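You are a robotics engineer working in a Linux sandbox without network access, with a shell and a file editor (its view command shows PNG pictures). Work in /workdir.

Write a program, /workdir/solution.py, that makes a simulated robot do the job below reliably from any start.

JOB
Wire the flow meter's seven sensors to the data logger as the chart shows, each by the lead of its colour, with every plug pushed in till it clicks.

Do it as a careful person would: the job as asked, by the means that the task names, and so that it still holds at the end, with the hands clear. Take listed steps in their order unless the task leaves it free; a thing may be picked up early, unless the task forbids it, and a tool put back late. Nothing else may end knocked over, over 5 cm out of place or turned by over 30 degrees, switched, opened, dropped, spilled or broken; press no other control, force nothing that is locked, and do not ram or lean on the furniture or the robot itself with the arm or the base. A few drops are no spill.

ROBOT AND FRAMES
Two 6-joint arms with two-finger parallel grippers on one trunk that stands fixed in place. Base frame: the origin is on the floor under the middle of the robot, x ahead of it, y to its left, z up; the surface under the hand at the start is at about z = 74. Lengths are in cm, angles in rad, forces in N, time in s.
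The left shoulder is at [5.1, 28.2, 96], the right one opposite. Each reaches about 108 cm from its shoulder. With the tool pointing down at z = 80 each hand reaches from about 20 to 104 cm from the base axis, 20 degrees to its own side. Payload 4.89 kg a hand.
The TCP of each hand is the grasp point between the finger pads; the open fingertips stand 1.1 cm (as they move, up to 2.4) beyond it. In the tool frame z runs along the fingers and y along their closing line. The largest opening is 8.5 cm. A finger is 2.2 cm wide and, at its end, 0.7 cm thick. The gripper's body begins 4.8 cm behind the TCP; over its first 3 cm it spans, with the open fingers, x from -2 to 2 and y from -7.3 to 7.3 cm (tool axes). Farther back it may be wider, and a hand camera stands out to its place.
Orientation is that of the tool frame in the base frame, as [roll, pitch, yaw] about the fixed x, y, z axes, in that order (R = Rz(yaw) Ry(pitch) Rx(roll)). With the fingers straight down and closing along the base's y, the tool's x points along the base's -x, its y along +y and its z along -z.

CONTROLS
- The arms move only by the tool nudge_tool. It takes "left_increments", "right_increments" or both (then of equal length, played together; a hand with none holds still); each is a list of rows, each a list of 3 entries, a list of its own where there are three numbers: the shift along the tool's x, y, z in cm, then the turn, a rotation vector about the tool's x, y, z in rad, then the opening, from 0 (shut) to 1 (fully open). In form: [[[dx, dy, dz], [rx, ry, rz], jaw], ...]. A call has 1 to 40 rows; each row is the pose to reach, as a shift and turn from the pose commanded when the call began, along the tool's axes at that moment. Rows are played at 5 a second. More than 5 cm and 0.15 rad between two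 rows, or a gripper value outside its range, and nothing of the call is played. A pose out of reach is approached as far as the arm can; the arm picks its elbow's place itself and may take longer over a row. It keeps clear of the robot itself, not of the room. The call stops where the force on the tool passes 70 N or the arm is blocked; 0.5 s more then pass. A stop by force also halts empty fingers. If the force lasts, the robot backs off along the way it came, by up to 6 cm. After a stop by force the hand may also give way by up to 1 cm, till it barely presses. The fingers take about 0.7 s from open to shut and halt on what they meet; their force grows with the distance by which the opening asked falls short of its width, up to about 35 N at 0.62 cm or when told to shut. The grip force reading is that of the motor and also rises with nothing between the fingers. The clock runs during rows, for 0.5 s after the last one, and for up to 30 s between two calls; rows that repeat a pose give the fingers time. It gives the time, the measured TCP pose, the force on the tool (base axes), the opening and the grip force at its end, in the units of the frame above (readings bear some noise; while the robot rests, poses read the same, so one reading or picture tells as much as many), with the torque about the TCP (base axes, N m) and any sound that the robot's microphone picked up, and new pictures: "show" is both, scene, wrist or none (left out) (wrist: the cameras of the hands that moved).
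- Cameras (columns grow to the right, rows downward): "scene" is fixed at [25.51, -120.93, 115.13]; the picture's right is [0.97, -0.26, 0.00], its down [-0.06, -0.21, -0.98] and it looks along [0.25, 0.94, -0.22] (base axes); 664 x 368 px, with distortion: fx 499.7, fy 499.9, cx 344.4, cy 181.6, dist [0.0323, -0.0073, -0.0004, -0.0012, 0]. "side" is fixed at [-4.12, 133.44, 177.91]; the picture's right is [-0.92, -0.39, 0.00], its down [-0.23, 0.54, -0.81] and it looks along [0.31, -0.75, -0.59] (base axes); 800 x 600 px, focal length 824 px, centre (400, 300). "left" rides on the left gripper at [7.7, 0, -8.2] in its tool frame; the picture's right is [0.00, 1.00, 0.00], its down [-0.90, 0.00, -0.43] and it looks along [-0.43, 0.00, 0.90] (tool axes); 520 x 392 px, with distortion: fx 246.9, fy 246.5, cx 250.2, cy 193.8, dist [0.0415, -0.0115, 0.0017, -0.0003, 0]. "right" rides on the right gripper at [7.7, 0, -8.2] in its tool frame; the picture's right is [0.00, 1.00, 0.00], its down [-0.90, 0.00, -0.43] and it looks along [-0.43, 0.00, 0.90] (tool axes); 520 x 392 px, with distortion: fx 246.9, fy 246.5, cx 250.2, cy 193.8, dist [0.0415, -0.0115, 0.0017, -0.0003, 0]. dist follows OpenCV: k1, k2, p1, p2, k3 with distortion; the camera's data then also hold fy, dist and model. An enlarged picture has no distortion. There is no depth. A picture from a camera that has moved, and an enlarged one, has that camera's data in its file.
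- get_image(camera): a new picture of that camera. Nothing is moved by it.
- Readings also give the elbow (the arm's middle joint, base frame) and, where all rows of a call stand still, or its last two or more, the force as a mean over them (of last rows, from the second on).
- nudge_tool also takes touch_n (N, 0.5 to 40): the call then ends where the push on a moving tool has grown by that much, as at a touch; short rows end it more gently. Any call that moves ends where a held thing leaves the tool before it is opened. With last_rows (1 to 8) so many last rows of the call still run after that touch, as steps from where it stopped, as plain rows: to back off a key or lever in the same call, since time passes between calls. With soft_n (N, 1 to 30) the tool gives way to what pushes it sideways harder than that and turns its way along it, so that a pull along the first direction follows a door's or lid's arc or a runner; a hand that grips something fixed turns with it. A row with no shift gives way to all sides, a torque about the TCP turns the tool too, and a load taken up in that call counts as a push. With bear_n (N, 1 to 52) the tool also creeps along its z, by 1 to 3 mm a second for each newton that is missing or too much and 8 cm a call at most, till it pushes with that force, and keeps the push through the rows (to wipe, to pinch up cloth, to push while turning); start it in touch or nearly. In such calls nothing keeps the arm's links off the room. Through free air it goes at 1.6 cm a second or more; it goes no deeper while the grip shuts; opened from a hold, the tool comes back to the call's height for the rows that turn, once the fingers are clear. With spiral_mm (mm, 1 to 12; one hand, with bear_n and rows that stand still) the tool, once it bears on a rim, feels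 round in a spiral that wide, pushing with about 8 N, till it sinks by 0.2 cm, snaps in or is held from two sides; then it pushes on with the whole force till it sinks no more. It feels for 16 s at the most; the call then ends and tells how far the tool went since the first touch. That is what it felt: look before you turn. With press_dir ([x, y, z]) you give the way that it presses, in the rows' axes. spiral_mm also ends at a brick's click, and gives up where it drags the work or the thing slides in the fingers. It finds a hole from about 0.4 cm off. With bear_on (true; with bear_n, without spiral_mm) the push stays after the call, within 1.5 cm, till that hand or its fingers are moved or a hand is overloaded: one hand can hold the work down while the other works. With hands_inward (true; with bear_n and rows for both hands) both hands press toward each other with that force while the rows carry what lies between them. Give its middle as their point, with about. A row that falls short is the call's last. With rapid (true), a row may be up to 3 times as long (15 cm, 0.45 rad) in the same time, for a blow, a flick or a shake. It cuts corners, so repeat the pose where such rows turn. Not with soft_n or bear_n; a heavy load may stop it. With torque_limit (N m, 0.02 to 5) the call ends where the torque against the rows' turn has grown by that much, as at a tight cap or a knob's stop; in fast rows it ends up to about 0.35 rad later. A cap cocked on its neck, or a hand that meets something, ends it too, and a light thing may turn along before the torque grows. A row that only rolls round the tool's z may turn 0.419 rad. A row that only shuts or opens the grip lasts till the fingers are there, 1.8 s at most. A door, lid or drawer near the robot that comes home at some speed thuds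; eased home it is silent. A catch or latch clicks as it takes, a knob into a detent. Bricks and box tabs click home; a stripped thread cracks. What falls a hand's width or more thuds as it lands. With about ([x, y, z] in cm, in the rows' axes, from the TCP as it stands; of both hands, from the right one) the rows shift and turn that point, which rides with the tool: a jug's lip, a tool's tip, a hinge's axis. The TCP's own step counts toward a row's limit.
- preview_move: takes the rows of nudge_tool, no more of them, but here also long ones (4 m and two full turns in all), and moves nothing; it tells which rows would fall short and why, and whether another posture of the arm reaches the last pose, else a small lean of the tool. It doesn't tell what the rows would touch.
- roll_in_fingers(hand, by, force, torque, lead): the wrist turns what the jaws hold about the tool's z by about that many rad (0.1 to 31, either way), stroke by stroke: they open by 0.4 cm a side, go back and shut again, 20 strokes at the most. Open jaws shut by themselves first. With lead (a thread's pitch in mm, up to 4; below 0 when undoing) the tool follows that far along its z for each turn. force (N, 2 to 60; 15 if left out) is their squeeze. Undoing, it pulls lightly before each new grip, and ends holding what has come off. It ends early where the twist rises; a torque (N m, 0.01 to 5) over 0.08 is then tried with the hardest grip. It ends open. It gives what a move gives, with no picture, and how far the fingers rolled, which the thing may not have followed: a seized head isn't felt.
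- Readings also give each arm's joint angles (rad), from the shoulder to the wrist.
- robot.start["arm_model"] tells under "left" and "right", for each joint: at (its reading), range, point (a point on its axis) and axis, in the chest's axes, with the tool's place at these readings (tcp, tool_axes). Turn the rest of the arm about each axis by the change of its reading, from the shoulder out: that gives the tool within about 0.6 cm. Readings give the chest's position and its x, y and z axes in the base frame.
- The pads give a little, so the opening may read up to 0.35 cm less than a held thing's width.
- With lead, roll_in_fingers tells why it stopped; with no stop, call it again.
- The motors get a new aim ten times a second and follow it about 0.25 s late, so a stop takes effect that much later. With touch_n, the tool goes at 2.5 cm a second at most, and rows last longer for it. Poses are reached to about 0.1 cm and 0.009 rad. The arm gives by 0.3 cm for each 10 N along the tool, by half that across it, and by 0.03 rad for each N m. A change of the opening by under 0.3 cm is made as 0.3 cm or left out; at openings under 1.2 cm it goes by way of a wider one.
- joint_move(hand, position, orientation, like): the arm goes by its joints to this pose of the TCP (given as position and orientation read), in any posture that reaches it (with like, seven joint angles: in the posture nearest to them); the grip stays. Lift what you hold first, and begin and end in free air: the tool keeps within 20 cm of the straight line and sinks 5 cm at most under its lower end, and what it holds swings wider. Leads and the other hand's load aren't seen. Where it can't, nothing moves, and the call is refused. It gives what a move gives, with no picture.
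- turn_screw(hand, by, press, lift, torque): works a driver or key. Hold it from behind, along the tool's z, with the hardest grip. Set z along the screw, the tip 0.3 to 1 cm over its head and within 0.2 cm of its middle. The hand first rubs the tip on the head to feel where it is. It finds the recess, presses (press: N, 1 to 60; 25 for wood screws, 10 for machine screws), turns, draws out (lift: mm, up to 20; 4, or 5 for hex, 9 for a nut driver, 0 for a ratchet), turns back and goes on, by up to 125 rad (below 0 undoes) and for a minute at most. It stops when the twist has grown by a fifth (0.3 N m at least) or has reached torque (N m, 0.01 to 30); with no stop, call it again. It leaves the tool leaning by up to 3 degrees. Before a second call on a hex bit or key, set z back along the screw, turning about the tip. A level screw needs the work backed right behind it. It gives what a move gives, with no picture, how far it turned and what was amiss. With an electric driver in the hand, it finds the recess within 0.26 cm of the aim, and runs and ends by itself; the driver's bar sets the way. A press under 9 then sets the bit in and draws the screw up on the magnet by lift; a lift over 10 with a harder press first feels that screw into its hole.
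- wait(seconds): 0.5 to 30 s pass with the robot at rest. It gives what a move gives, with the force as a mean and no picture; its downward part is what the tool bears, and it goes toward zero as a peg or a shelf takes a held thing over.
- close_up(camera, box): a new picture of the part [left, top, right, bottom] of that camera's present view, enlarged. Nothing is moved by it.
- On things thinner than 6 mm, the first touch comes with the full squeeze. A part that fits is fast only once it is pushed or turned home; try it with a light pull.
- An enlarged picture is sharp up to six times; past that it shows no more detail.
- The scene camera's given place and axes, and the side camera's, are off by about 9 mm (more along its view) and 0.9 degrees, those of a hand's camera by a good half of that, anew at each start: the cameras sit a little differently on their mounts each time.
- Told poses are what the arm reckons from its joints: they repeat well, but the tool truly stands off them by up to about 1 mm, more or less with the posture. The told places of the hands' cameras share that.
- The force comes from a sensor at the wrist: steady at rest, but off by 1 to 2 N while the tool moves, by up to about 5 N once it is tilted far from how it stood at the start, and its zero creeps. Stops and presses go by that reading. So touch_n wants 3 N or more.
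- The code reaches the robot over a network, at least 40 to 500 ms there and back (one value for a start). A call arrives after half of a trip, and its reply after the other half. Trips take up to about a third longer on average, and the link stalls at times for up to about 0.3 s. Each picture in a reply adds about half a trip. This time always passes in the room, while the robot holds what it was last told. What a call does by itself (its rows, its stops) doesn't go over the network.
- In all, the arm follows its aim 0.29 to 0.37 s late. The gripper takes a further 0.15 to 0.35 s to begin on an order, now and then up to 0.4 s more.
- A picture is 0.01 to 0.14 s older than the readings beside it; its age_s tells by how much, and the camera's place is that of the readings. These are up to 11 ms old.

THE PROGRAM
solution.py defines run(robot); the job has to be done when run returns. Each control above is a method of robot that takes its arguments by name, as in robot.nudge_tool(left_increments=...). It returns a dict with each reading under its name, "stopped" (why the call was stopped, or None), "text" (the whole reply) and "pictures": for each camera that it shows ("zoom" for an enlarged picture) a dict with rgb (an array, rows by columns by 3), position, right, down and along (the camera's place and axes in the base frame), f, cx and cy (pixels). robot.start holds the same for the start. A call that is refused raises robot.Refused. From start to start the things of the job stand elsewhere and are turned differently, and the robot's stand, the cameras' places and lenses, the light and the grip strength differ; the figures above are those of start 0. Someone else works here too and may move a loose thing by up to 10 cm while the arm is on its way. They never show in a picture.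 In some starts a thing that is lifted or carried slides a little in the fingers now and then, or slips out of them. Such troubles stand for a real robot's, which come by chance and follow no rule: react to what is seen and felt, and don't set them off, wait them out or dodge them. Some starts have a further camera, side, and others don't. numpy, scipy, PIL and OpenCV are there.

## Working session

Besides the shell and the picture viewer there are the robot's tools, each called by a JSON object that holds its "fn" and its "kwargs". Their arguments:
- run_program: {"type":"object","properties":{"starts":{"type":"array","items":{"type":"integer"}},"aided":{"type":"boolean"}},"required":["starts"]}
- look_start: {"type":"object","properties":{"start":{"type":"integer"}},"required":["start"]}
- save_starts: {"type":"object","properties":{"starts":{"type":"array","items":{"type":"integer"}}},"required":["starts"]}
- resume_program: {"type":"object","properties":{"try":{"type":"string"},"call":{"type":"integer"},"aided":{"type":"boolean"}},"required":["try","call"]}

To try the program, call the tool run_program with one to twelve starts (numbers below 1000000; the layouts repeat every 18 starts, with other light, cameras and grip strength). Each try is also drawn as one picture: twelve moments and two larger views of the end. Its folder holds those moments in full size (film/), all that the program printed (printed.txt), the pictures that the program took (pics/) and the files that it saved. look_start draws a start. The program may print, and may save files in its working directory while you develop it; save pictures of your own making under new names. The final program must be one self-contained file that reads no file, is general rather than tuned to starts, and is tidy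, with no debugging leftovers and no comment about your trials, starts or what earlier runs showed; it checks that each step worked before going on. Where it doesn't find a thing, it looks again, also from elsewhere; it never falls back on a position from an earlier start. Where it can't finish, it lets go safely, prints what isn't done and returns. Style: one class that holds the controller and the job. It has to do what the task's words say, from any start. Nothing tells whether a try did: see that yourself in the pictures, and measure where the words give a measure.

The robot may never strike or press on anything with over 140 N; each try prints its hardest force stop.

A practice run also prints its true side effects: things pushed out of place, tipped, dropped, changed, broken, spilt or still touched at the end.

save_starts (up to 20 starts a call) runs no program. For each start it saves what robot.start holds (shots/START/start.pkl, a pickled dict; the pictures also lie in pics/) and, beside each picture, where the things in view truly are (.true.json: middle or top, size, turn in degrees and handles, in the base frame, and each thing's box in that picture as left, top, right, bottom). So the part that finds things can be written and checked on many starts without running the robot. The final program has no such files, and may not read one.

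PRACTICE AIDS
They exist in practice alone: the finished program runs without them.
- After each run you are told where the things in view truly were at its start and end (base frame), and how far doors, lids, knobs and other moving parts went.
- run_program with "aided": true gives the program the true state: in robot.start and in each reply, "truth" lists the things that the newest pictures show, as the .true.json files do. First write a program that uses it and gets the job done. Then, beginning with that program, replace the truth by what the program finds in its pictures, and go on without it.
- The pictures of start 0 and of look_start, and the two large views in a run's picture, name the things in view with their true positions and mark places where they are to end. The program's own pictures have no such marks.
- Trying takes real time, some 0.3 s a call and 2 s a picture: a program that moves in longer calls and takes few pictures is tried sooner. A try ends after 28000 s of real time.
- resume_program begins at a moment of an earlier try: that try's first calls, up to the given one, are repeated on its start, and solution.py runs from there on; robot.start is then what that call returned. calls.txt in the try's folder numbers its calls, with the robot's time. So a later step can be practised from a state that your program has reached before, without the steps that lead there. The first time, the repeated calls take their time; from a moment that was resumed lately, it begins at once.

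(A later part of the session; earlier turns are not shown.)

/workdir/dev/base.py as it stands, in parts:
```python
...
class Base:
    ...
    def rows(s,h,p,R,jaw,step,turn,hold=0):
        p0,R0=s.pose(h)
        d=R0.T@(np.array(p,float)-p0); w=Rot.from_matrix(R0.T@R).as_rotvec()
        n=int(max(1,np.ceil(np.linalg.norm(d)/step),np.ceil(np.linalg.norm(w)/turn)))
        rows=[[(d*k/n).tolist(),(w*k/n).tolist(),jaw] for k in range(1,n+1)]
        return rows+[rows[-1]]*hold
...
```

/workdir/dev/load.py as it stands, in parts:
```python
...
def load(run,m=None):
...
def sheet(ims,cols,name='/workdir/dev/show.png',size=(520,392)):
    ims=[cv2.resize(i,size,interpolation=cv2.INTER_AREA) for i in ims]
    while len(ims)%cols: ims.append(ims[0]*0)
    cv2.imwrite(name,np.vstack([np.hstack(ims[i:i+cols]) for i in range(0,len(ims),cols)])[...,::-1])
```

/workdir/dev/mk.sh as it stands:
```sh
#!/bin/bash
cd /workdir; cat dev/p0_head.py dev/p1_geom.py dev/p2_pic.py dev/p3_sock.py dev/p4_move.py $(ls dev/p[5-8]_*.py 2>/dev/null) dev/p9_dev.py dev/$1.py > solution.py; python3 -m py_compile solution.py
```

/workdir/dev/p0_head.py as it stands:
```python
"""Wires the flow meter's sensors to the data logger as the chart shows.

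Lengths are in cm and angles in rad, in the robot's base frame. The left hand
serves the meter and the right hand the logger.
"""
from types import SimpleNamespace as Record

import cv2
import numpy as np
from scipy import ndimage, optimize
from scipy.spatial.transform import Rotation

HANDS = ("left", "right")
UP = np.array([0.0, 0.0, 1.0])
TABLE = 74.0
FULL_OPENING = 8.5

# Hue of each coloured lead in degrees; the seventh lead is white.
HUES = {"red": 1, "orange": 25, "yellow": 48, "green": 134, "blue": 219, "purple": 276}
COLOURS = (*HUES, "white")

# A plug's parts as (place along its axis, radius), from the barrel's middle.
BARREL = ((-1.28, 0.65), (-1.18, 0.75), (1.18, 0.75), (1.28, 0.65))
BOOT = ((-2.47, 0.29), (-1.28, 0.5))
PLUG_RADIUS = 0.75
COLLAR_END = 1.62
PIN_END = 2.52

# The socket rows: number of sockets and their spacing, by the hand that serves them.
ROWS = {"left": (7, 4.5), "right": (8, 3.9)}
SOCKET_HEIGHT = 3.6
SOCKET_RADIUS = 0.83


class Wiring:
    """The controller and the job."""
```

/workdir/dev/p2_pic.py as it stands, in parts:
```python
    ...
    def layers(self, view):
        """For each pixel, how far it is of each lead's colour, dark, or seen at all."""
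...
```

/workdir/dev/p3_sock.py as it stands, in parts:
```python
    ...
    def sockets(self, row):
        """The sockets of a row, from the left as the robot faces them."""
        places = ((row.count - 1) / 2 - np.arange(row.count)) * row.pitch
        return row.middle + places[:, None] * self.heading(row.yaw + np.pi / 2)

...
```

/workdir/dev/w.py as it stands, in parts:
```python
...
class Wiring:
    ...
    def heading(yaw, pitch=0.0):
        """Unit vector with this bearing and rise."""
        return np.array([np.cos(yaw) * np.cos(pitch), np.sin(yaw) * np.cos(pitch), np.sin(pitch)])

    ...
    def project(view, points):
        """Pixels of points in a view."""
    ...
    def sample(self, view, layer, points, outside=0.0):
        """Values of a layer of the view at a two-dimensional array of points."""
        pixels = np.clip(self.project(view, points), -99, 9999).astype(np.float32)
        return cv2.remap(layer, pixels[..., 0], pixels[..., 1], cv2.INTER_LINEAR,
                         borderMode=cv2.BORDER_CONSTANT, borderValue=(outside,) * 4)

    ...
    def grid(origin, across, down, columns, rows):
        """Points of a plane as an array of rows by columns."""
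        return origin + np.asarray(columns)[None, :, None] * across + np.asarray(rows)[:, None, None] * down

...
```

```bash
cd /workdir; cat dev/p4_move.py dev/p9_dev.py dev/x1.py dev/x2.py dev/load.py
```

```text
    # -------------------------------------------------------------- motion

    def __init__(self, robot):
        self.robot = robot
        self.state = robot.start
        self.opening = {hand: FULL_OPENING for hand in HANDS}
        self.mount = {hand: np.zeros(6) for hand in HANDS}
        self.calibrated = False
        self.rows = {}

    def pose(self, hand):
        axes = Rotation.from_euler("xyz", self.state[hand + "_orientation"]).as_matrix()
        return np.array(self.state[hand + "_position"], float), axes

    def path(self, hand, goals, step, turn):
        """The poses, a row apart, that lead through the goals."""
        place, axes = self.pose(hand)
        poses = []
        for goal, goal_axes in goals:
            spin = Rotation.from_matrix(axes.T @ goal_axes).as_rotvec()
            count = int(max(np.linalg.norm(goal - place) / step, np.linalg.norm(spin) / turn)) + 1
            poses += [(place + (goal - place) * k / count, axes @ Rotation.from_rotvec(spin * k / count).as_matrix())
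                      for k in range(1, count + 1)]
            place, axes = goal, goal_axes
        return poses

    def move(self, goals, step=3.5, turn=0.13, **options):
        """Takes each hand named through its list of (place, axes). Tells whether they all arrived."""
        paths = {hand: self.path(hand, route, step, turn) for hand, route in goals.items()}
        length = max(len(path) for path in paths.values())
        for first in range(0, length, 40):
            rows = {}
            for hand, path in paths.items():
                place, axes = self.pose(hand)
                poses = [path[min(k, len(path) - 1)] for k in range(first, min(first + 40, length))]
                rows[hand + "_increments"] = [
                    [((goal - place) @ axes).tolist(), Rotation.from_matrix(axes.T @ goal_axes).as_rotvec().tolist(),
                     self.opening[hand] / FULL_OPENING] for goal, goal_axes in poses]
            self.state = self.robot.nudge_tool(**rows, **options)
            self.trace(goals)  # DEV
            if self.state["stopped"] or not self.arrived({hand: path[min(first + 40, len(path)) - 1] for hand, path in paths.items()}):
                return False
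        return True

    def arrived(self, goals):
        return all(np.linalg.norm(self.pose(hand)[0] - place) < 0.7
                   and Rotation.from_matrix(self.pose(hand)[1].T @ axes).magnitude() < 0.08
                   for hand, (place, axes) in goals.items())

    def look(self, hand, points=None):
        """A new view from a hand's camera; given points, an enlarged one that holds them all."""
        if points is None:
            view = self.view_of(hand, self.robot.get_image(camera=hand)["pictures"][hand])
        else:
            whole = self.camera(hand)
            size = np.array(whole.rgb.shape[1::-1], float)
            pixels = self.project(whole, points)
            extent = size * np.clip((np.ptp(pixels, axis=0) / size).max(), 1 / 6, 1)
            corner = np.clip((pixels.min(0) + pixels.max(0) - extent) / 2, 0, size - extent)
            box = [int(value) for value in (*corner, *(corner + extent))]
            view = self.view_of(hand, self.robot.close_up(camera=hand, box=box)["pictures"]["zoom"])
        self.keep(view)  # DEV
        return view

    def camera(self, hand, pose=None):
        """The view that a hand's camera has at its present pose or another, without the picture."""
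        view = Record(**vars(self.first_view[hand]))
        (start, start_axes), (place, axes) = view.pose, pose or self.pose(hand)
        view.told_place = place + axes @ start_axes.T @ (view.told_place - start)
        view.told_axes = axes @ start_axes.T @ view.told_axes
        return self.mounted(view, self.mount[hand])

    def pose_to_see(self, hand, target, distance, axes):
        """The pose with these axes that has the target in the middle of the hand's picture."""
        camera = self.camera(hand, (np.zeros(3), axes))
        return target - camera.place - distance * camera.axes[:, 2], axes

    # DEVBEGIN
    kept = None
    tag = ""

    def keep(self, view):
        if self.kept is None:
            self.kept = []
        view.tag = self.tag
        view.time = self.state["time_s"]
        view.mount = self.mount[view.hand].copy()
        view.truth = self.state.get("truth")
        self.kept.append(view)

    def dump(self):
        import pickle
        out = [{k: v for k, v in vars(view).items() if k != "layers"} for view in self.kept or []]
        pickle.dump(dict(views=out, rows={h: vars(r) for h, r in self.rows.items() if r}, mount=self.mount), open("views.pkl", "wb"))

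    def note(self, *words):
        with open("trace.txt", "a") as f, np.printoptions(precision=2, suppress=True, linewidth=250, legacy="1.25"):
            print("#", self.state["time_s"], *words, file=f)

    def restore(self, run):
        import pickle, re
        D = pickle.load(open(f"/workdir/runs/{run}/views.pkl", "rb"))
        self.state = self.robot.wait(seconds=0.5)
        self.mount = D["mount"]
        self.rows = {h: Record(**r) for h, r in D["rows"].items()}
        self.calibrated = True
        self.first_view = {h: self.view_of(h, self.robot.get_image(camera=h)["pictures"][h]) for h in HANDS}
        for h in HANDS:
            w = self.state[h + "_gripper_width"]
            self.opening[h] = 0.0 if self.state[h + "_grasp_force"] > 10 else min(w, 8.5)
        return D

    def trace(self, hands):
        r = self.state
        with open("trace.txt", "a") as f:
            for h in hands:
                print(self.tag, h[0], r["time_s"], r[h + "_position"], r[h + "_orientation"], "F", r[h + "_ft_force"], "w", r[h + "_gripper_width"],
                      r[h + "_grasp_force"], r.get("heard", ""), r.get(f"the {h} tool went since the first touch", ""), (r["stopped"] or "")[:110], file=f)
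    # DEVEND

    def park(self, hand):
        side = 1 if hand == "left" else -1
        return self.move({hand: [(np.array([38, 72 * side, 108]), self.attitude(0.5 * side))]}, step=4.8)

    def survey(self):
        self.first_view = {hand: self.view_of(hand, self.state["pictures"][hand]) for hand in HANDS}
        plugs = [p for view in self.first_view.values() for p in self.find_plugs(view)]
        middle = np.median([p.middle - 32 * self.heading(p.yaw) for p in plugs], 0)
        side = {"left": 1, "right": -1}
        ok = []
        for h, other in (HANDS[::-1], HANDS):
            self.tag = "row"
            ok.append(self.park(other))
            ok.append(self.move({h: [(np.array([middle[0] - 1, middle[1] + 20 * side[h], 95]), self.attitude(0, 0.5))]}))
            views = [self.look(h)]
            row = self.rows[h] = self.find_row(views[0], *ROWS[h])
            if row is None:
                print("no row", h)
                continue
            self.tag = "cal"
            for yaw, lean in ((0.6, 0.35), (0, 0.9), (-0.6, 0.35)):
                ok.append(self.move({h: [self.pose_to_see(h, row.middle, 23, self.attitude(row.yaw + yaw, lean))]}))
                views.append(self.look(h))
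            ok.append(self.calibrate(h, views))
            self.tag = "plugs"
            ok.append(self.move({h: [(np.array([row.middle[0] - 9, row.middle[1] + 10 * side[h], 91]), self.attitude(0, 0.0))]}))
            self.look(h)
            if h == "right":
                self.tag = "chart"
                ok.append(self.move({h: [(row.middle + [0, 8, 28], self.attitude(0, 0.88))]}))
                self.look(h)
                self.look(h, row.middle + self.corners((22,), (-22, 38), (0, 26)))
        print("".join("+" if o else "-" for o in ok))


def run(robot):
    job = Wiring(robot)
    try:
        job.survey()
    finally:
        job.dump()


def run(robot):
    J = Wiring(robot); J.restore("006_start1"); h = "right"; row = J.rows[h]
    def tip_pose(tip, axes, back=2.44):
        return np.array(tip, float) - back * axes[:, 2], axes
    try:
        face = row.middle[0]
        for yaw, lean, roll, w, z in ((-np.pi/2, 0, 0, 2.3, 2.0), (-np.pi/2, 0, 0.15, 2.3, 2.0), (-np.pi/2, 0, 0.3, 2.3, 2.0), (-np.pi/2, 0.25, 0.3, 2.3, 2.0), (-np.pi/2, 0, 0.0, 2.3, 4.3), (0, 0, 0, 6.0, 1.5), (0, 0.1, 0, 6.0, 1.5), (0, 0.2, 0, 6.0, 1.5)):
            A = J.attitude(yaw, lean, roll); J.opening[h] = w
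            J.move({h: [tip_pose([face - 9, row.middle[1] + 6, 81], A), tip_pose([face - 6.5, row.middle[1] + 6, 74 + z], A)]})
            J.move({h: [tip_pose([face - 0.5, row.middle[1] + 6, 74 + z], A)]}, step=0.2, touch_n=3)
            p, R = J.pose(h); tip = p + 2.44 * R[:, 2]
            print(yaw, lean, roll, w, z, R[:, 2].round(2), "gap", round(face - tip[0], 2), bool(J.state["stopped"]), J.state[h + "_wrist_torque"])
            J.move({h: [(p + [-3, 0, 0.5], R), (p + [-3, 0, 5], R)]})
        J.opening[h] = 5.8
        A = J.attitude(0, 0.25)
        J.move({h: [tip_pose([face - 4, -30.6, 81], A, 2.0)]}); v = J.look(h)
        P = [p for p in J.find_plugs(v) if p.colour == "yellow"][0]; print(P.middle, P.yaw)
        c = np.array([face - 1.35, P.middle[1] - 0.1, 75.1])
        J.move({h: [tip_pose(c + [-1.0, 0, 4], A, 2.1), tip_pose(c, A, 2.1)]}, step=0.4, touch_n=4); J.look(h)
        p, R = J.pose(h); print(p, J.state["stopped"])
        J.opening[h] = 0
        J.move({h: [(p, R)]}); J.look(h); print(J.state["right_gripper_width"], J.state["right_ft_force"])
        J.move({h: [(p + [-0.5, 0, 1], R), (p + [-3, 0, 3], R), (p + [-9, 0, 3], R)]}, step=0.6); J.look(h); print(J.state["right_gripper_width"])
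        J.move({h: [(p + [-9, 0, 0.2], R)]}, step=0.6); J.look(h)
        J.opening[h] = 5.8
        J.move({h: [J.pose(h)]})
        J.move({h: [(p + [-9, 0, 8], R)]}); J.look(h)
    finally:
        J.dump()
import sys,pickle,importlib.util,copy
import numpy as np,cv2
from types import SimpleNamespace as Record
np.set_printoptions(precision=3,suppress=True,linewidth=200)
def module(path='/workdir/solution.py'):
    spec=importlib.util.spec_from_file_location('sol',path); m=importlib.util.module_from_spec(spec); spec.loader.exec_module(m); return m
def load(run,m=None):
    m=m or module()
    import re
    s=int(re.search(r'start(\d+)',run).group(1))%18
    W=m.Wiring(Record(start=pickle.load(open(f'/workdir/shots/{s}/start.pkl','rb'))))
    D=pickle.load(open(run+'/views.pkl','rb'))
    W.mount=D['mount']; W.rows={h:Record(**r) for h,r in D['rows'].items()}; W.calibrated=True
    V=[Record(layers=None,**v) for v in D['views']]
    for v in V: W.mounted(v,W.mount[v.hand])
    return W,V
def sheet(ims,cols,name='/workdir/dev/show.png',size=(520,392)):
    ims=[cv2.resize(i,size,interpolation=cv2.INTER_AREA) for i in ims]
    while len(ims)%cols: ims.append(ims[0]*0)
    cv2.imwrite(name,np.vstack([np.hstack(ims[i:i+cols]) for i in range(0,len(ims),cols)])[...,::-1])
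```

View /workdir/start0/pics/000_side.png

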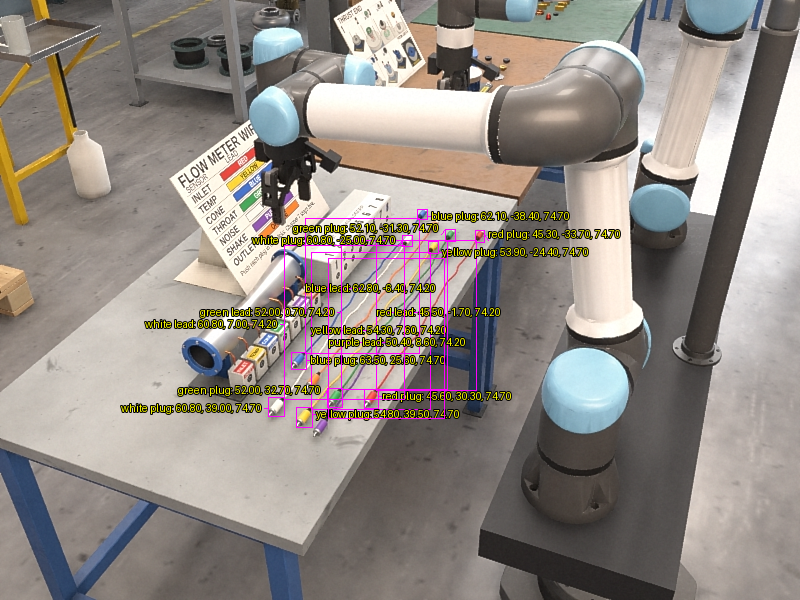

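```bash
cd /workdir/dev; cat > t4.py <<'E'
from load import *
ims=[]
for s in (1,3,5,8):
    W,V=load(f'/workdir/runs/006_start{s}')
    ims+= [v.rgb for v in V if v.tag=='chart']
    print([ (v.tag,v.hand[0],v.rgb.shape) for v in V] if s==1 else '')
sheet(ims,4,size=(480,360))
E
python3 t4.py; cat /workdir/shots/0/pics/*side*.true.json | head -c 2500; ls /workdir/shots/0 /workdir/shots/0/pics
```

```text
[('row', 'r', (392, 520, 3)), ('cal', 'r', (392, 520, 3)), ('cal', 'r', (392, 520, 3)), ('cal', 'r', (392, 520, 3)), ('plugs', 'r', (392, 520, 3)), ('chart', 'r', (392, 520, 3)), ('chart', 'r', (392, 520, 3)), ('row', 'l', (392, 520, 3)), ('cal', 'l', (392, 520, 3)), ('cal', 'l', (392, 520, 3)), ('cal', 'l', (392, 520, 3)), ('plugs', 'l', (392, 520, 3))]



{"time_s": 0.0, "things": [{"name": "red lead", "centre": [45.5, -1.7, 74.2], "corners": [[45.6, 27.8, 74.7], [45.4, -31.2, 74.7], [45.4, -31.2, 74.7], [45.6, 27.8, 74.7]], "top_z": 74.7, "box": [376, 240, 476, 390]}, {"name": "red plug", "centre": [45.6, 30.3, 74.7], "size": [1.5, 1.5, 5.0], "yaw": 180.0, "tilt": 90, "foot_top_z": [73.7, 75.7], "box": [364, 389, 378, 408]}, {"name": "red plug", "centre": [45.3, -33.7, 74.7], "size": [1.5, 1.5, 5.0], "yaw": 0.0, "tilt": 90, "foot_top_z": [73.7, 75.7], "box": [475, 230, 484, 242]}, {"name": "yellow lead", "centre": [54.3, 7.6, 74.2], "corners": [[54.8, 37.1, 74.7], [53.9, -21.9, 74.7], [53.9, -21.9, 74.7], [54.8, 37.1, 74.7]], "top_z": 74.7, "box": [311, 252, 430, 409]}, {"name": "yellow plug", "centre": [54.8, 39.5, 74.7], "size": [1.5, 1.5, 5.0], "yaw": 179.0, "tilt": 90, "foot_top_z": [73.7, 75.7], "box": [296, 407, 312, 427]}, {"name": "yellow plug", "centre": [53.9, -24.4, 74.7], "size": [1.5, 1.5, 5.0], "yaw": -1.0, "tilt": 90, "foot_top_z": [73.7, 75.7], "box":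 [428, 241, 438, 253]}, {"name": "blue lead", "centre": [62.8, -6.4, 74.2], "corners": [[63.4, 23.1, 74.7], [62.2, -35.9, 74.7], [62.2, -35.9, 74.7], [63.4, 23.1, 74.7]], "top_z": 74.7, "box": [305, 218, 419, 353]}, {"name": "blue plug", "centre": [63.5, 25.6, 74.7], "size": [1.5, 1.5, 5.0], "yaw": 179.0, "tilt": 90, "foot_top_z": [73.7, 75.7], "box": [291, 352, 306, 369]}, {"name": "blue plug", "centre": [62.1, -38.4, 74.7], "size": [1.5, 1.5, 5.0], "yaw": -1.0, "tilt": 90, "foot_top_z": [73.7, 75.7], "box": [417, 209, 427, 219]}, {"name": "green lead", "centre": [52.0, 0.7, 74.2], "corners": [[52.0, 30.2, 74.7], [52.1, -28.8, 74.7], [52.1, -28.8, 74.7], [52.0, 30.2, 74.7]], "top_z": 74.7, "box": [341, 240, 447, 389]}, {"name": "green plug", "centre": [52.0, 32.7, 74.7], "size": [1.5, 1.5, 5.0], "yaw": -180.0, "tilt": 90, "foot_top_z": [73.7, 75.7], "box": [327, 388, 342, 407]}, {"name": "green plug", "centre": [52.1, -31.3, 74.7], "size": [1.5, 1.5, 5.0], "yaw": 0.0, "tilt": 90, "foot_top_z": [73.7, 75.7], "box": [445, 229, 455, 241]}, {"name": "white lead", "centre": [60.8, 7.0, 74.2], "corners": [[60.8, 36.5, 74.7], [60.8, -22.5, 74.7], [60.8, -22.5, 74.7], [60.8, 36.5, 74.7]], "top_z": 74.7, "box": [284, 245, 404, 399]}, {"name": "white plug", "centre": [60.8, 39.0, 74.7], "size": [1.5, 1.5, 5.0], "yaw": 180.0, "tilt": 90, "foot_top_z": [73.7, 75.7], "box": [268, 397, 284, 416]}, {"name": "white plug", "centre": [60.8, -25.0, 74.7], "size"/workdir/shots/0:
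pics
start.pkl

/workdir/shots/0/pics:
000_left.json
000_left.png
000_left.true.json
000_right.json
000_right.png
000_right.true.json
000_scene.json
000_scene.png
000_scene.true.json
000_side.json
000_side.png
000_side.true.json
```

View /workdir/dev/show.png

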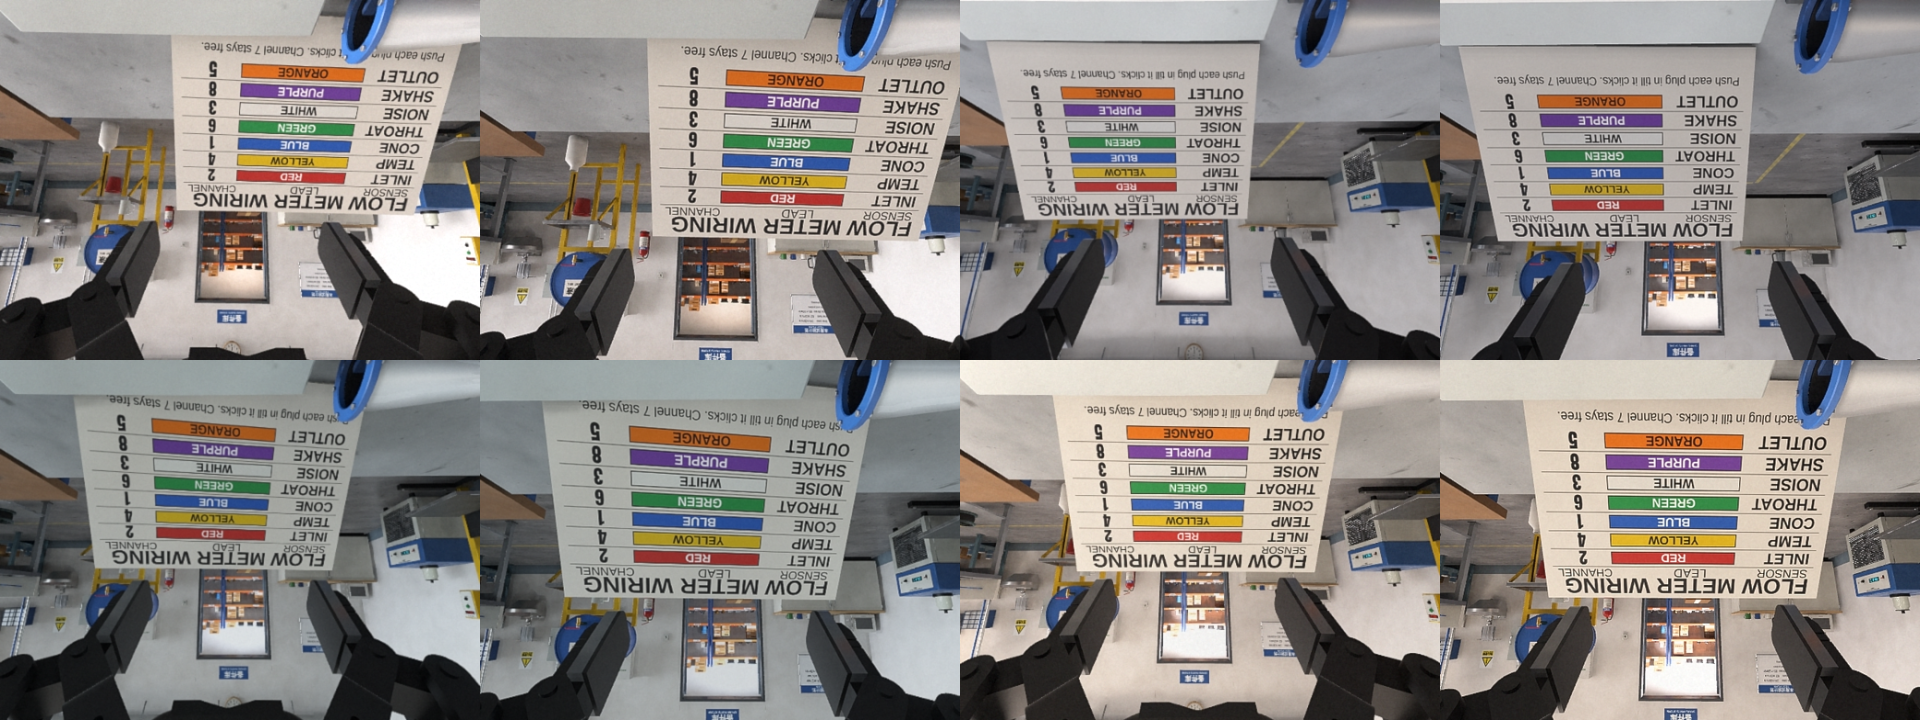

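```bash
cd /workdir/dev; cat > t4.py <<'E'
from load import *
ims=[]
for s in (1,5):
    W,V=load(f'/workdir/runs/006_start{s}')
    for h in ('right','left'):
        row=W.rows[h]
        vs=[v for v in V if v.hand==h and v.tag in('row','cal')]
        for v in (vs[0],vs[2]):
            pts=W.grid(row.middle,-W.heading(row.yaw+np.pi/2),-np.array([0,0,1.]),np.arange(-18,18,0.04),np.arange(-5.5,1.5,0.04))
            ims.append(W.sample(v,v.rgb,pts))
sheet(ims,2,size=(900,175))
E
python3 t4.py
```

```text
(no output)
```

View /workdir/dev/show.png

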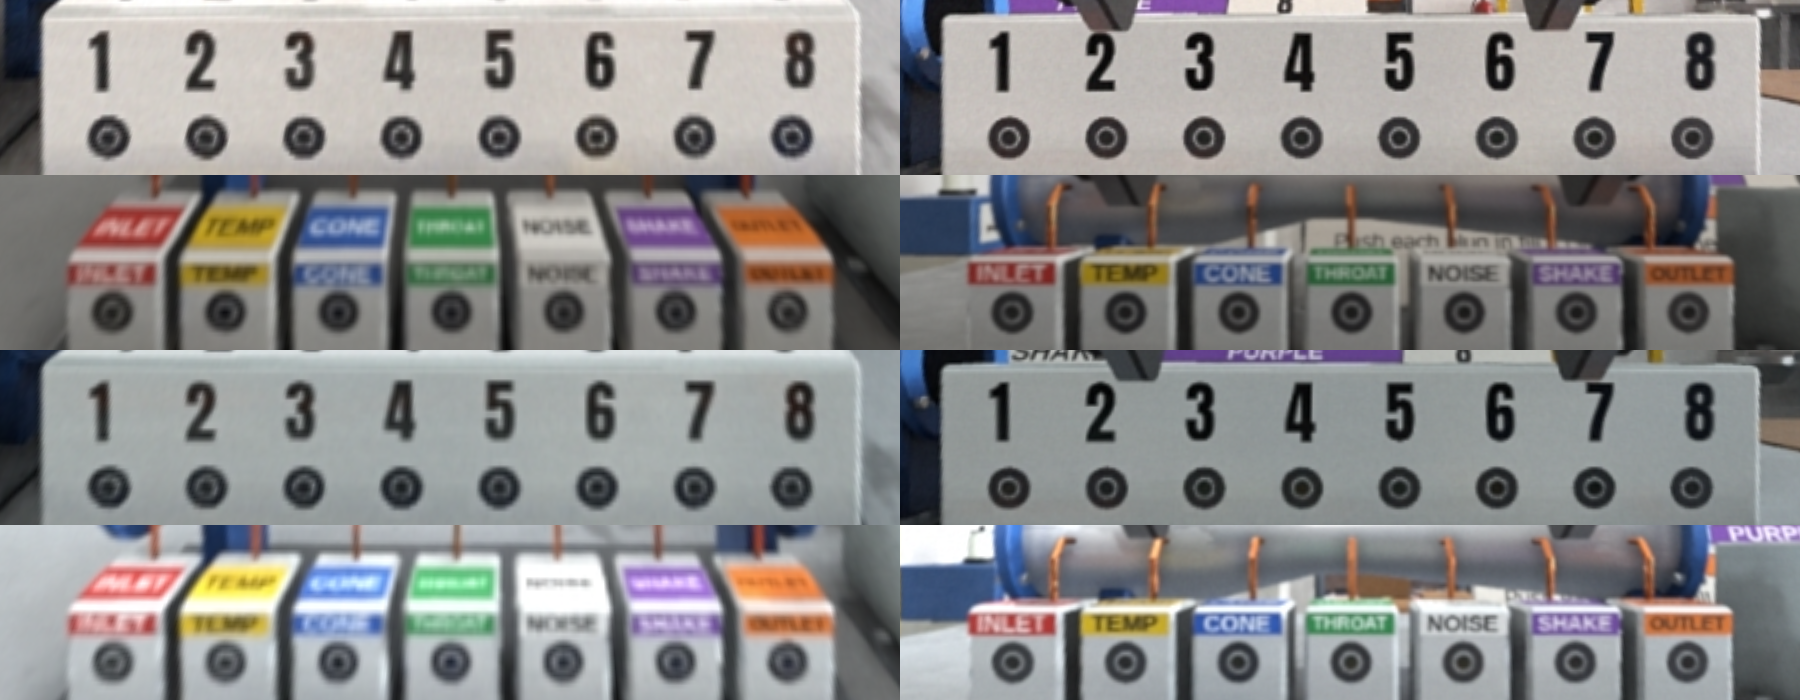

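```bash
cd /workdir/dev; cat > t5.py <<'E'
import json,glob,numpy as np
for s in range(18):
    T={}
    for f in glob.glob(f'/workdir/shots/{s}/pics/*.true.json'):
        for t in json.load(open(f))['things']:
            T[(t['name'],tuple(t.get('centre',())))]=t
    if s==0: print({k[0] for k in T}); print([t for k,t in T.items() if 'lug' not in k[0] and 'lead' not in k[0]][:3])
E
python3 t5.py | cut -c1-1500
```

```text
{'white plug', 'yellow lead', 'blue plug', 'yellow plug', 'red lead', 'blue lead', 'purple lead', 'red plug', 'white lead', 'green plug', 'green lead'}
[]
```

```bash
cd /workdir/dev; cat > t5.py <<'E'
from load import *
import json,glob
ims=[]
for s in (1,3,5,8,9,10,11,13,14,16,17):
    W,V=load(f'/workdir/runs/006_start{s}')
    L,R=W.rows['left'],W.rows['right']
    c=(L.middle+R.middle)/2
    o=np.array([c[0],c[1],74.4])
    pts=W.grid(o,np.array([0,-1.,0]),np.array([-1.,0,0]),np.arange(-60,60,0.16),np.arange(-6,32,0.16))
    im=np.zeros(pts.shape,np.uint8)
    for v in [v for v in V if v.tag=='row']+[v for v in V if v.tag=='plugs']:
        a=W.sample(v,v.rgb,pts); m=W.sample(v,W.layers(v)['seen'],pts)>0.9
        m&=((pts[...,1]>c[1])==(v.hand=='left'))
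        im[m]=a[m]
    S=pickle.load(open(f'/workdir/shots/{s}/start.pkl','rb'))
    im=im.copy()
    T={}
    for f in glob.glob(f'/workdir/shots/{s}/pics/*.true.json'):
        for t in json.load(open(f))['things']:
            if 'plug' in t['name']: T[tuple(t['centre'])]=t
    for p,t in T.items():
        cv2.putText(im,t['name'][0],(int((60-(p[1]-c[1]))/0.16),int((6-(p[0]-c[0]))/0.16)),0,0.5,(255,0,255),1)
    for r in (L,R):
        for p in W.sockets(r): cv2.circle(im,(int((60-(p[1]-c[1]))/0.16),int((6-(p[0]-c[0]))/0.16)),3,(255,0,0),-1)
    cv2.putText(im,f'{s} x{c[0]:.0f} y{c[1]:.0f}',(5,15),0,0.5,(255,255,0),1)
    ims.append(im)
sheet(ims,2,size=(750,238))
E
python3 t5.py
```

```text
(no output)
```

View /workdir/dev/show.png

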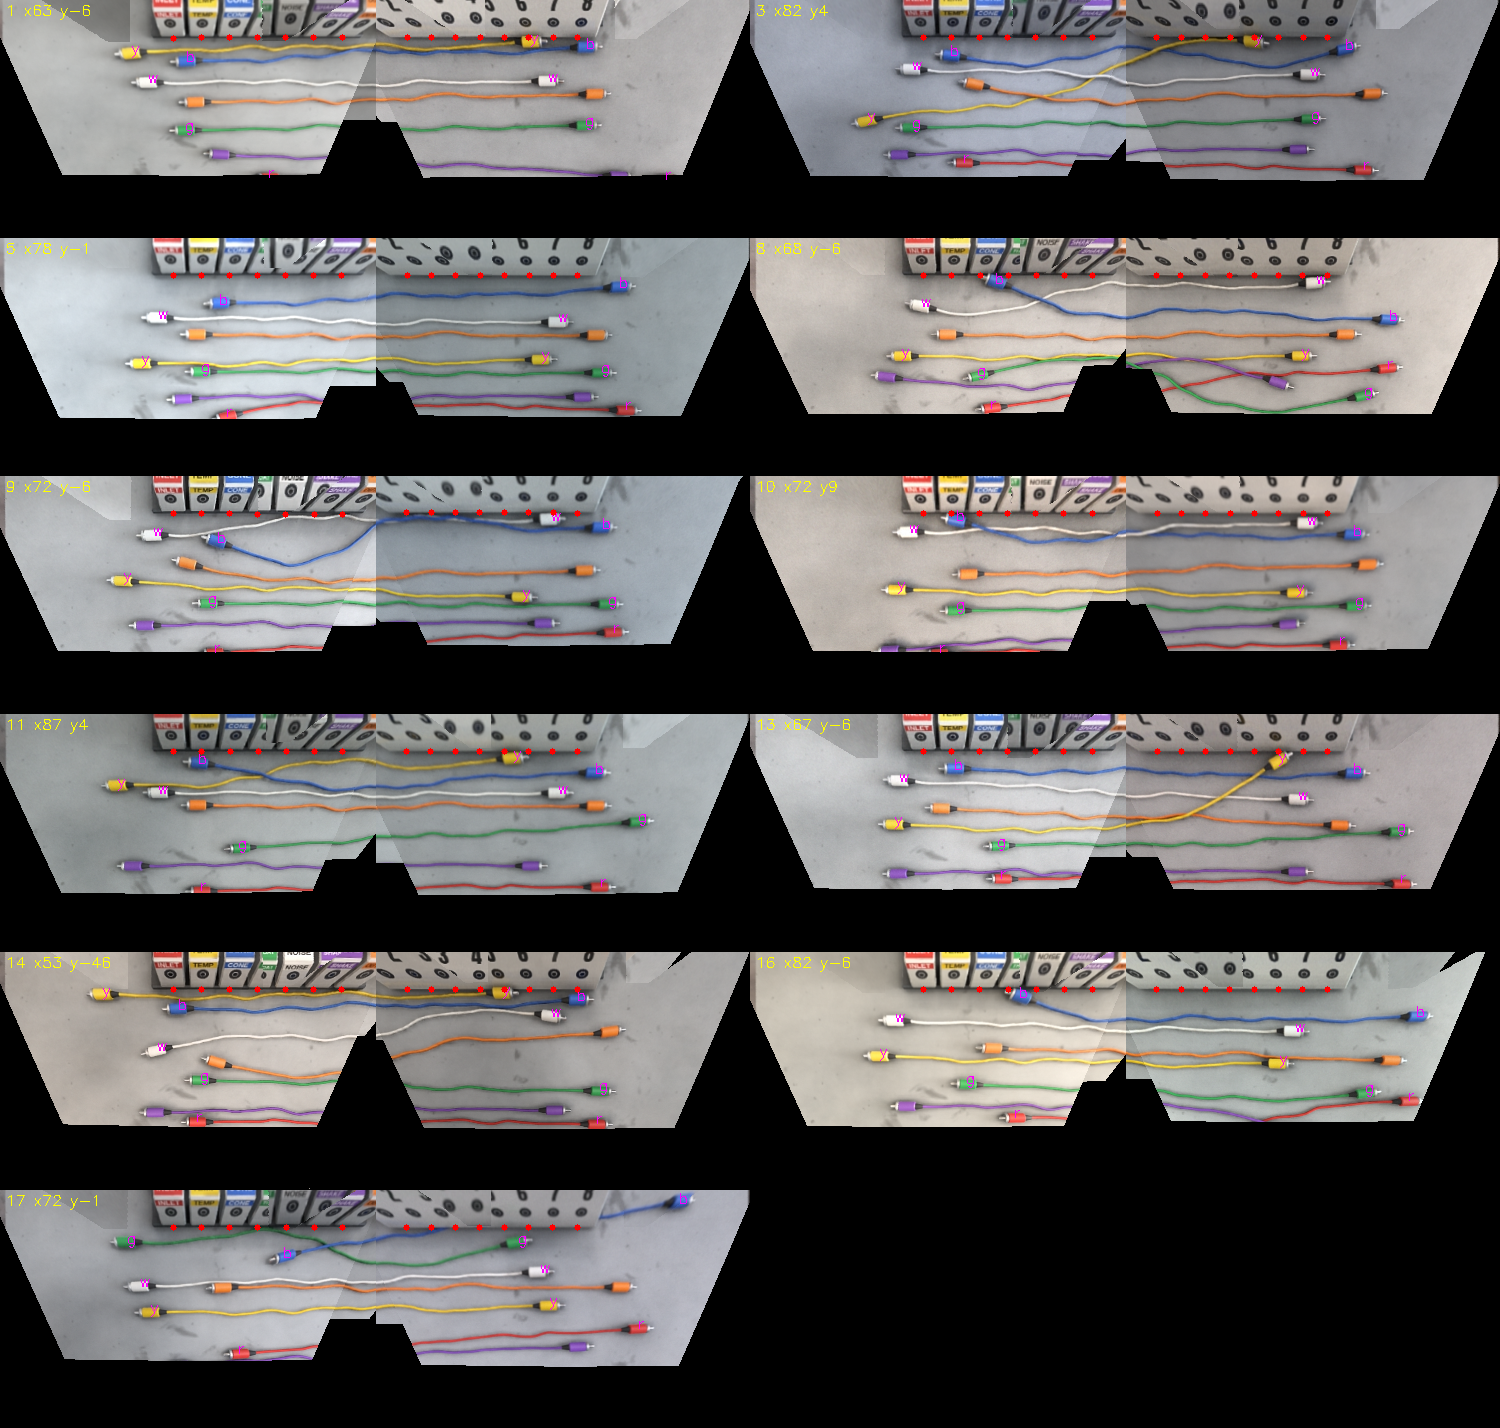

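```bash
cd /workdir/dev; cat > p5_read.py <<'E'

    # ---------------------------------------------------- labels and chart

    def face_patch(self, view, layer, row, socket, half_width, low, high):
        """A layer of the view on a device's face above a socket, seen square on."""
        right = -self.heading(row.yaw + np.pi / 2)
        points = self.grid(socket, right, UP, np.arange(-half_width, half_width, 0.04), np.arange(high, low, -0.04))
        return self.sample(view, self.layers(view)[layer], points)

    def read_labels(self, view):
        """The meter's socket for each colour, from the labels above them, or None."""
        row = self.rows["left"]
        shares = np.array([[self.face_patch(view, colour, row, socket, 1.4, 1.2, 1.9).mean() for socket in self.sockets(row)]
                           for colour in HUES])
        shares = np.vstack([shares, 0.3 - shares.sum(0)])
        _, order = optimize.linear_sum_assignment(-shares)
        return dict(zip(COLOURS, order)) if shares[np.arange(len(order)), order].min() > 0.15 else None

    @staticmethod
    def glyph(patch):
        """The shape of the numeral in the middle of a grey patch, as a unit vector."""
        paper, darkest = np.percentile(patch, (75, 2))
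        ink = np.clip((paper - patch) / max(paper - darkest, 0.05), 0, 1)
        count, _, stats, centres = cv2.connectedComponentsWithStats(np.uint8(ink > 0.5))
        height, width = patch.shape
        blots = [k for k in range(1, count) if 0.3 * height < stats[k, 3] < height and stats[k, 2] < 0.8 * width]
        if not blots:
            return np.zeros(16 * 24)
        left, top, wide, high, _ = stats[min(blots, key=lambda k: abs(centres[k, 0] - width / 2))]
        shape = cv2.resize(ink[top:top + high, left:left + wide], (16, 24), interpolation=cv2.INTER_AREA)
        shape = cv2.GaussianBlur(shape, (0, 0), 1.0).ravel()
        shape -= shape.mean()
        return shape / max(np.linalg.norm(shape), 1e-6)

    def read_numerals(self, view):
        """The shapes of the numerals above the logger's sockets."""
        row = self.rows["right"]
        return np.array([self.glyph(self.face_patch(view, "grey", row, socket, 1.5, 1.2, 4.6)) for socket in self.sockets(row)])

    def find_bars(self, view):
        """The chart's coloured bars from the top down, each with its colour and the
        pixels of its left and right ends, or None."""
        ahead = view.place + 30 * view.axes[:, 2]
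        origin, right, down = self.project(view, ahead - np.array([[0, 0, 0], [0, 1, 0], UP]))
        right, down = right - origin, down - origin
        found = {}
        for colour in HUES:
            mask = cv2.morphologyEx(np.uint8(self.layers(view)[colour] > 0.5), cv2.MORPH_CLOSE, np.ones((3, 7)))
            found[colour] = []
            for contour in cv2.findContours(mask, cv2.RETR_EXTERNAL, cv2.CHAIN_APPROX_NONE)[0]:
                box = cv2.boxPoints(cv2.minAreaRect(contour))
                across, along = sorted((box[1] - box[0], box[2] - box[1]), key=np.linalg.norm)
                length, height = np.linalg.norm(along), np.linalg.norm(across)
                if length > 35 and 4 < length / max(height, 1) < 20 and cv2.contourArea(contour) > 0.55 * length * height:
                    along = along * np.sign(along @ right) * cv2.contourArea(contour) ** 0 
                    found[colour].append(Record(colour=colour, ends=box.mean(0) + np.outer((-0.5, 0.5), along)))
        if not all(found.values()):
            return None

        def spread(bar, other):
            return np.linalg.norm(bar.ends - other.ends, axis=1).sum() / np.linalg.norm(np.diff(bar.ends, axis=0))

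        stacks = [[min(bars, key=lambda bar: spread(seed, bar)) for bars in found.values()] for seed in found["green"]]
        stack = min(stacks, key=lambda bars: sum(spread(bars[0], bar) for bar in bars))
        return sorted(stack, key=lambda bar: bar.ends.mean(0) @ down)

    def read_chart(self, view, numerals):
        """The logger's socket for each colour, how well the worst numeral matches,
        and the pixels that bound the numerals and bars; None where no chart is seen."""
        bars = self.find_bars(view)
        if bars is None:
            return None
        pixels = np.vstack([bar.ends for bar in bars])
        cell = self.grid(np.zeros(2), np.array([1.0, 0]), np.array([0, 1.0]), np.arange(1.08, 1.4, 0.004), np.arange(-0.46, 0.46, 0.014))
        readings = []
        for white in range(len(COLOURS)):
            lines = [line for line in range(len(COLOURS)) if line != white]
            places = np.float32([(end, line) for line in lines for end in (0, 1)])
            homography = cv2.findHomography(places, pixels)[0]
            spacing = np.linalg.norm(pixels[0] - pixels[-2]) / 6
            if homography is None or np.abs(cv2.perspectiveTransform(places[None], homography) - pixels).mean() > 0.08 * spacing:
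                continue
            cells = [cv2.perspectiveTransform(cell + (0, line), homography).astype(np.float32) for line in (*lines, white)]
            shapes = [self.glyph(cv2.remap(self.layers(view)["grey"], points, None, cv2.INTER_CUBIC)) for points in cells]
            likeness = shapes @ numerals.T
            lines, sockets = optimize.linear_sum_assignment(-likeness)
            bounds = cv2.perspectiveTransform(np.float32([[(-0.1, -1), (1.5, -1), (-0.1, 7), (1.5, 7)]]), homography)[0]
            readings.append(Record(sockets=dict(zip([bar.colour for bar in bars] + ["white"], sockets)), bounds=bounds,
                                   match=likeness[lines, sockets].min(), plain=(likeness.argmax(1) == sockets).all(), likeness=likeness))
        return max(readings, key=lambda reading: reading.match, default=None)
E
sed -i 's/ \* cv2.contourArea(contour) \*\* 0 //' p5_read.py
./mk.sh x1; cat > t6.py <<'E'
from load import *
for s in (1,3,5,8,9,10,11,13,14,16,17):
    W,V=load(f'/workdir/runs/006_start{s}')
    L=[v for v in V if v.hand=='left' and v.tag in('row','cal')]; R=[v for v in V if v.hand=='right' and v.tag in('row','cal')]
    out=[]
    for v in L:
        r=W.read_labels(v); out.append(r and ''.join(str(r[c]) for c in sorted(r)))
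    for rv in (R[0],R[2]):
      N=W.read_numerals(rv)
      for v in V:
        if v.tag=='chart':
            r=W.read_chart(v,N)
            if r:
                l=np.sort(r.likeness,1)
            out.append(r and (''.join(c[0]+str(k+1) for c,k in r.sockets.items()),round(float(r.match),2),round(float((l[:,-1]-l[:,-2]).min()),2)))
    print(s,*out)
E
python3 t6.py
```

```text
1 None None None None ('r2y4b1g6p8o5w3', 0.93, 0.21) ('r2y4b1g6p8o5w3', 0.89, 0.22) ('r7y4b1g6p8o5w3', 0.55, 0.07) ('r7y4b1g6p8o5w3', 0.52, 0.08)
3 None None 2365041 None None ('r2y4b1g6p8o5w3', 0.79, 0.15) None ('r2y4b1g6p8o5w3', 0.95, 0.2)
5 None None None None ('r2y4b1g6p8o5w3', 0.9, 0.15) ('r2y4b1g6p8o5w3', 0.81, 0.2) ('r2y4b1g6p8o5w3', 0.91, 0.12) ('r2y4b1g6p8o5w3', 0.92, 0.18)
8 None None 2365041 None ('r2y4b1g6p8o5w3', 0.88, 0.21) ('r2y4b1g6p8o5w3', 0.88, 0.21) ('r7y4b1g6p8o5w3', 0.5, 0.04) ('r7y4b1g6p8o5w3', 0.5, 0.02)
9 2365041 2365041 2365041 None None None None None
10 None None None None None None None None
11 None None 2365041 None None None None None
13 None 2365041 2365041 None None None None None
14 2365041 None 2365041 None ('r2y4b1g6p8o5w3', 0.93, 0.17) ('r2y4b1g6p8o5w3', 0.89, 0.19) ('r2y4b1g6p8o5w3', 0.93, 0.17) ('r2y4b1g6p8o5w3', 0.92, 0.18)
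16 None None None None None None None None
17 None None 2365041 None None None None None
```

```bash
cd /workdir/dev; cat > t7.py <<'E'
from load import *
ims=[]
pal=dict(red=(255,0,0),orange=(255,128,0),yellow=(255,255,0),green=(0,255,0),blue=(0,0,255),purple=(160,0,255))
def col(W,v):
    l=W.layers(v); return np.uint8(np.clip(sum(l[c][...,None]*np.array(p) for c,p in pal.items()),0,255))
for s in (9,10,11,16):
    W,V=load(f'/workdir/runs/006_start{s}')
    v=[v for v in V if v.tag=='chart'][0]
    ims+=[v.rgb,col(W,v)]
    v=[v for v in V if v.tag=='cal' and v.hand=='left'][1]
    ims+=[v.rgb,col(W,v)]
    row=W.rows['left']
    print(np.array([[W.face_patch(v, c, row, socket, 1.4, 1.2, 1.9).mean() for socket in W.sockets(row)] for c in pal]).max(0))
sheet(ims,4,size=(480,360))
E
python3 t7.py
```

```text
[0.62  0.998 0.65  0.538 0.    0.27  0.999]
[0.596 0.986 0.368 0.247 0.    0.119 0.995]
[0.619 0.992 0.405 0.268 0.    0.151 0.999]
[0.593 0.995 0.387 0.302 0.    0.097 0.998]
```

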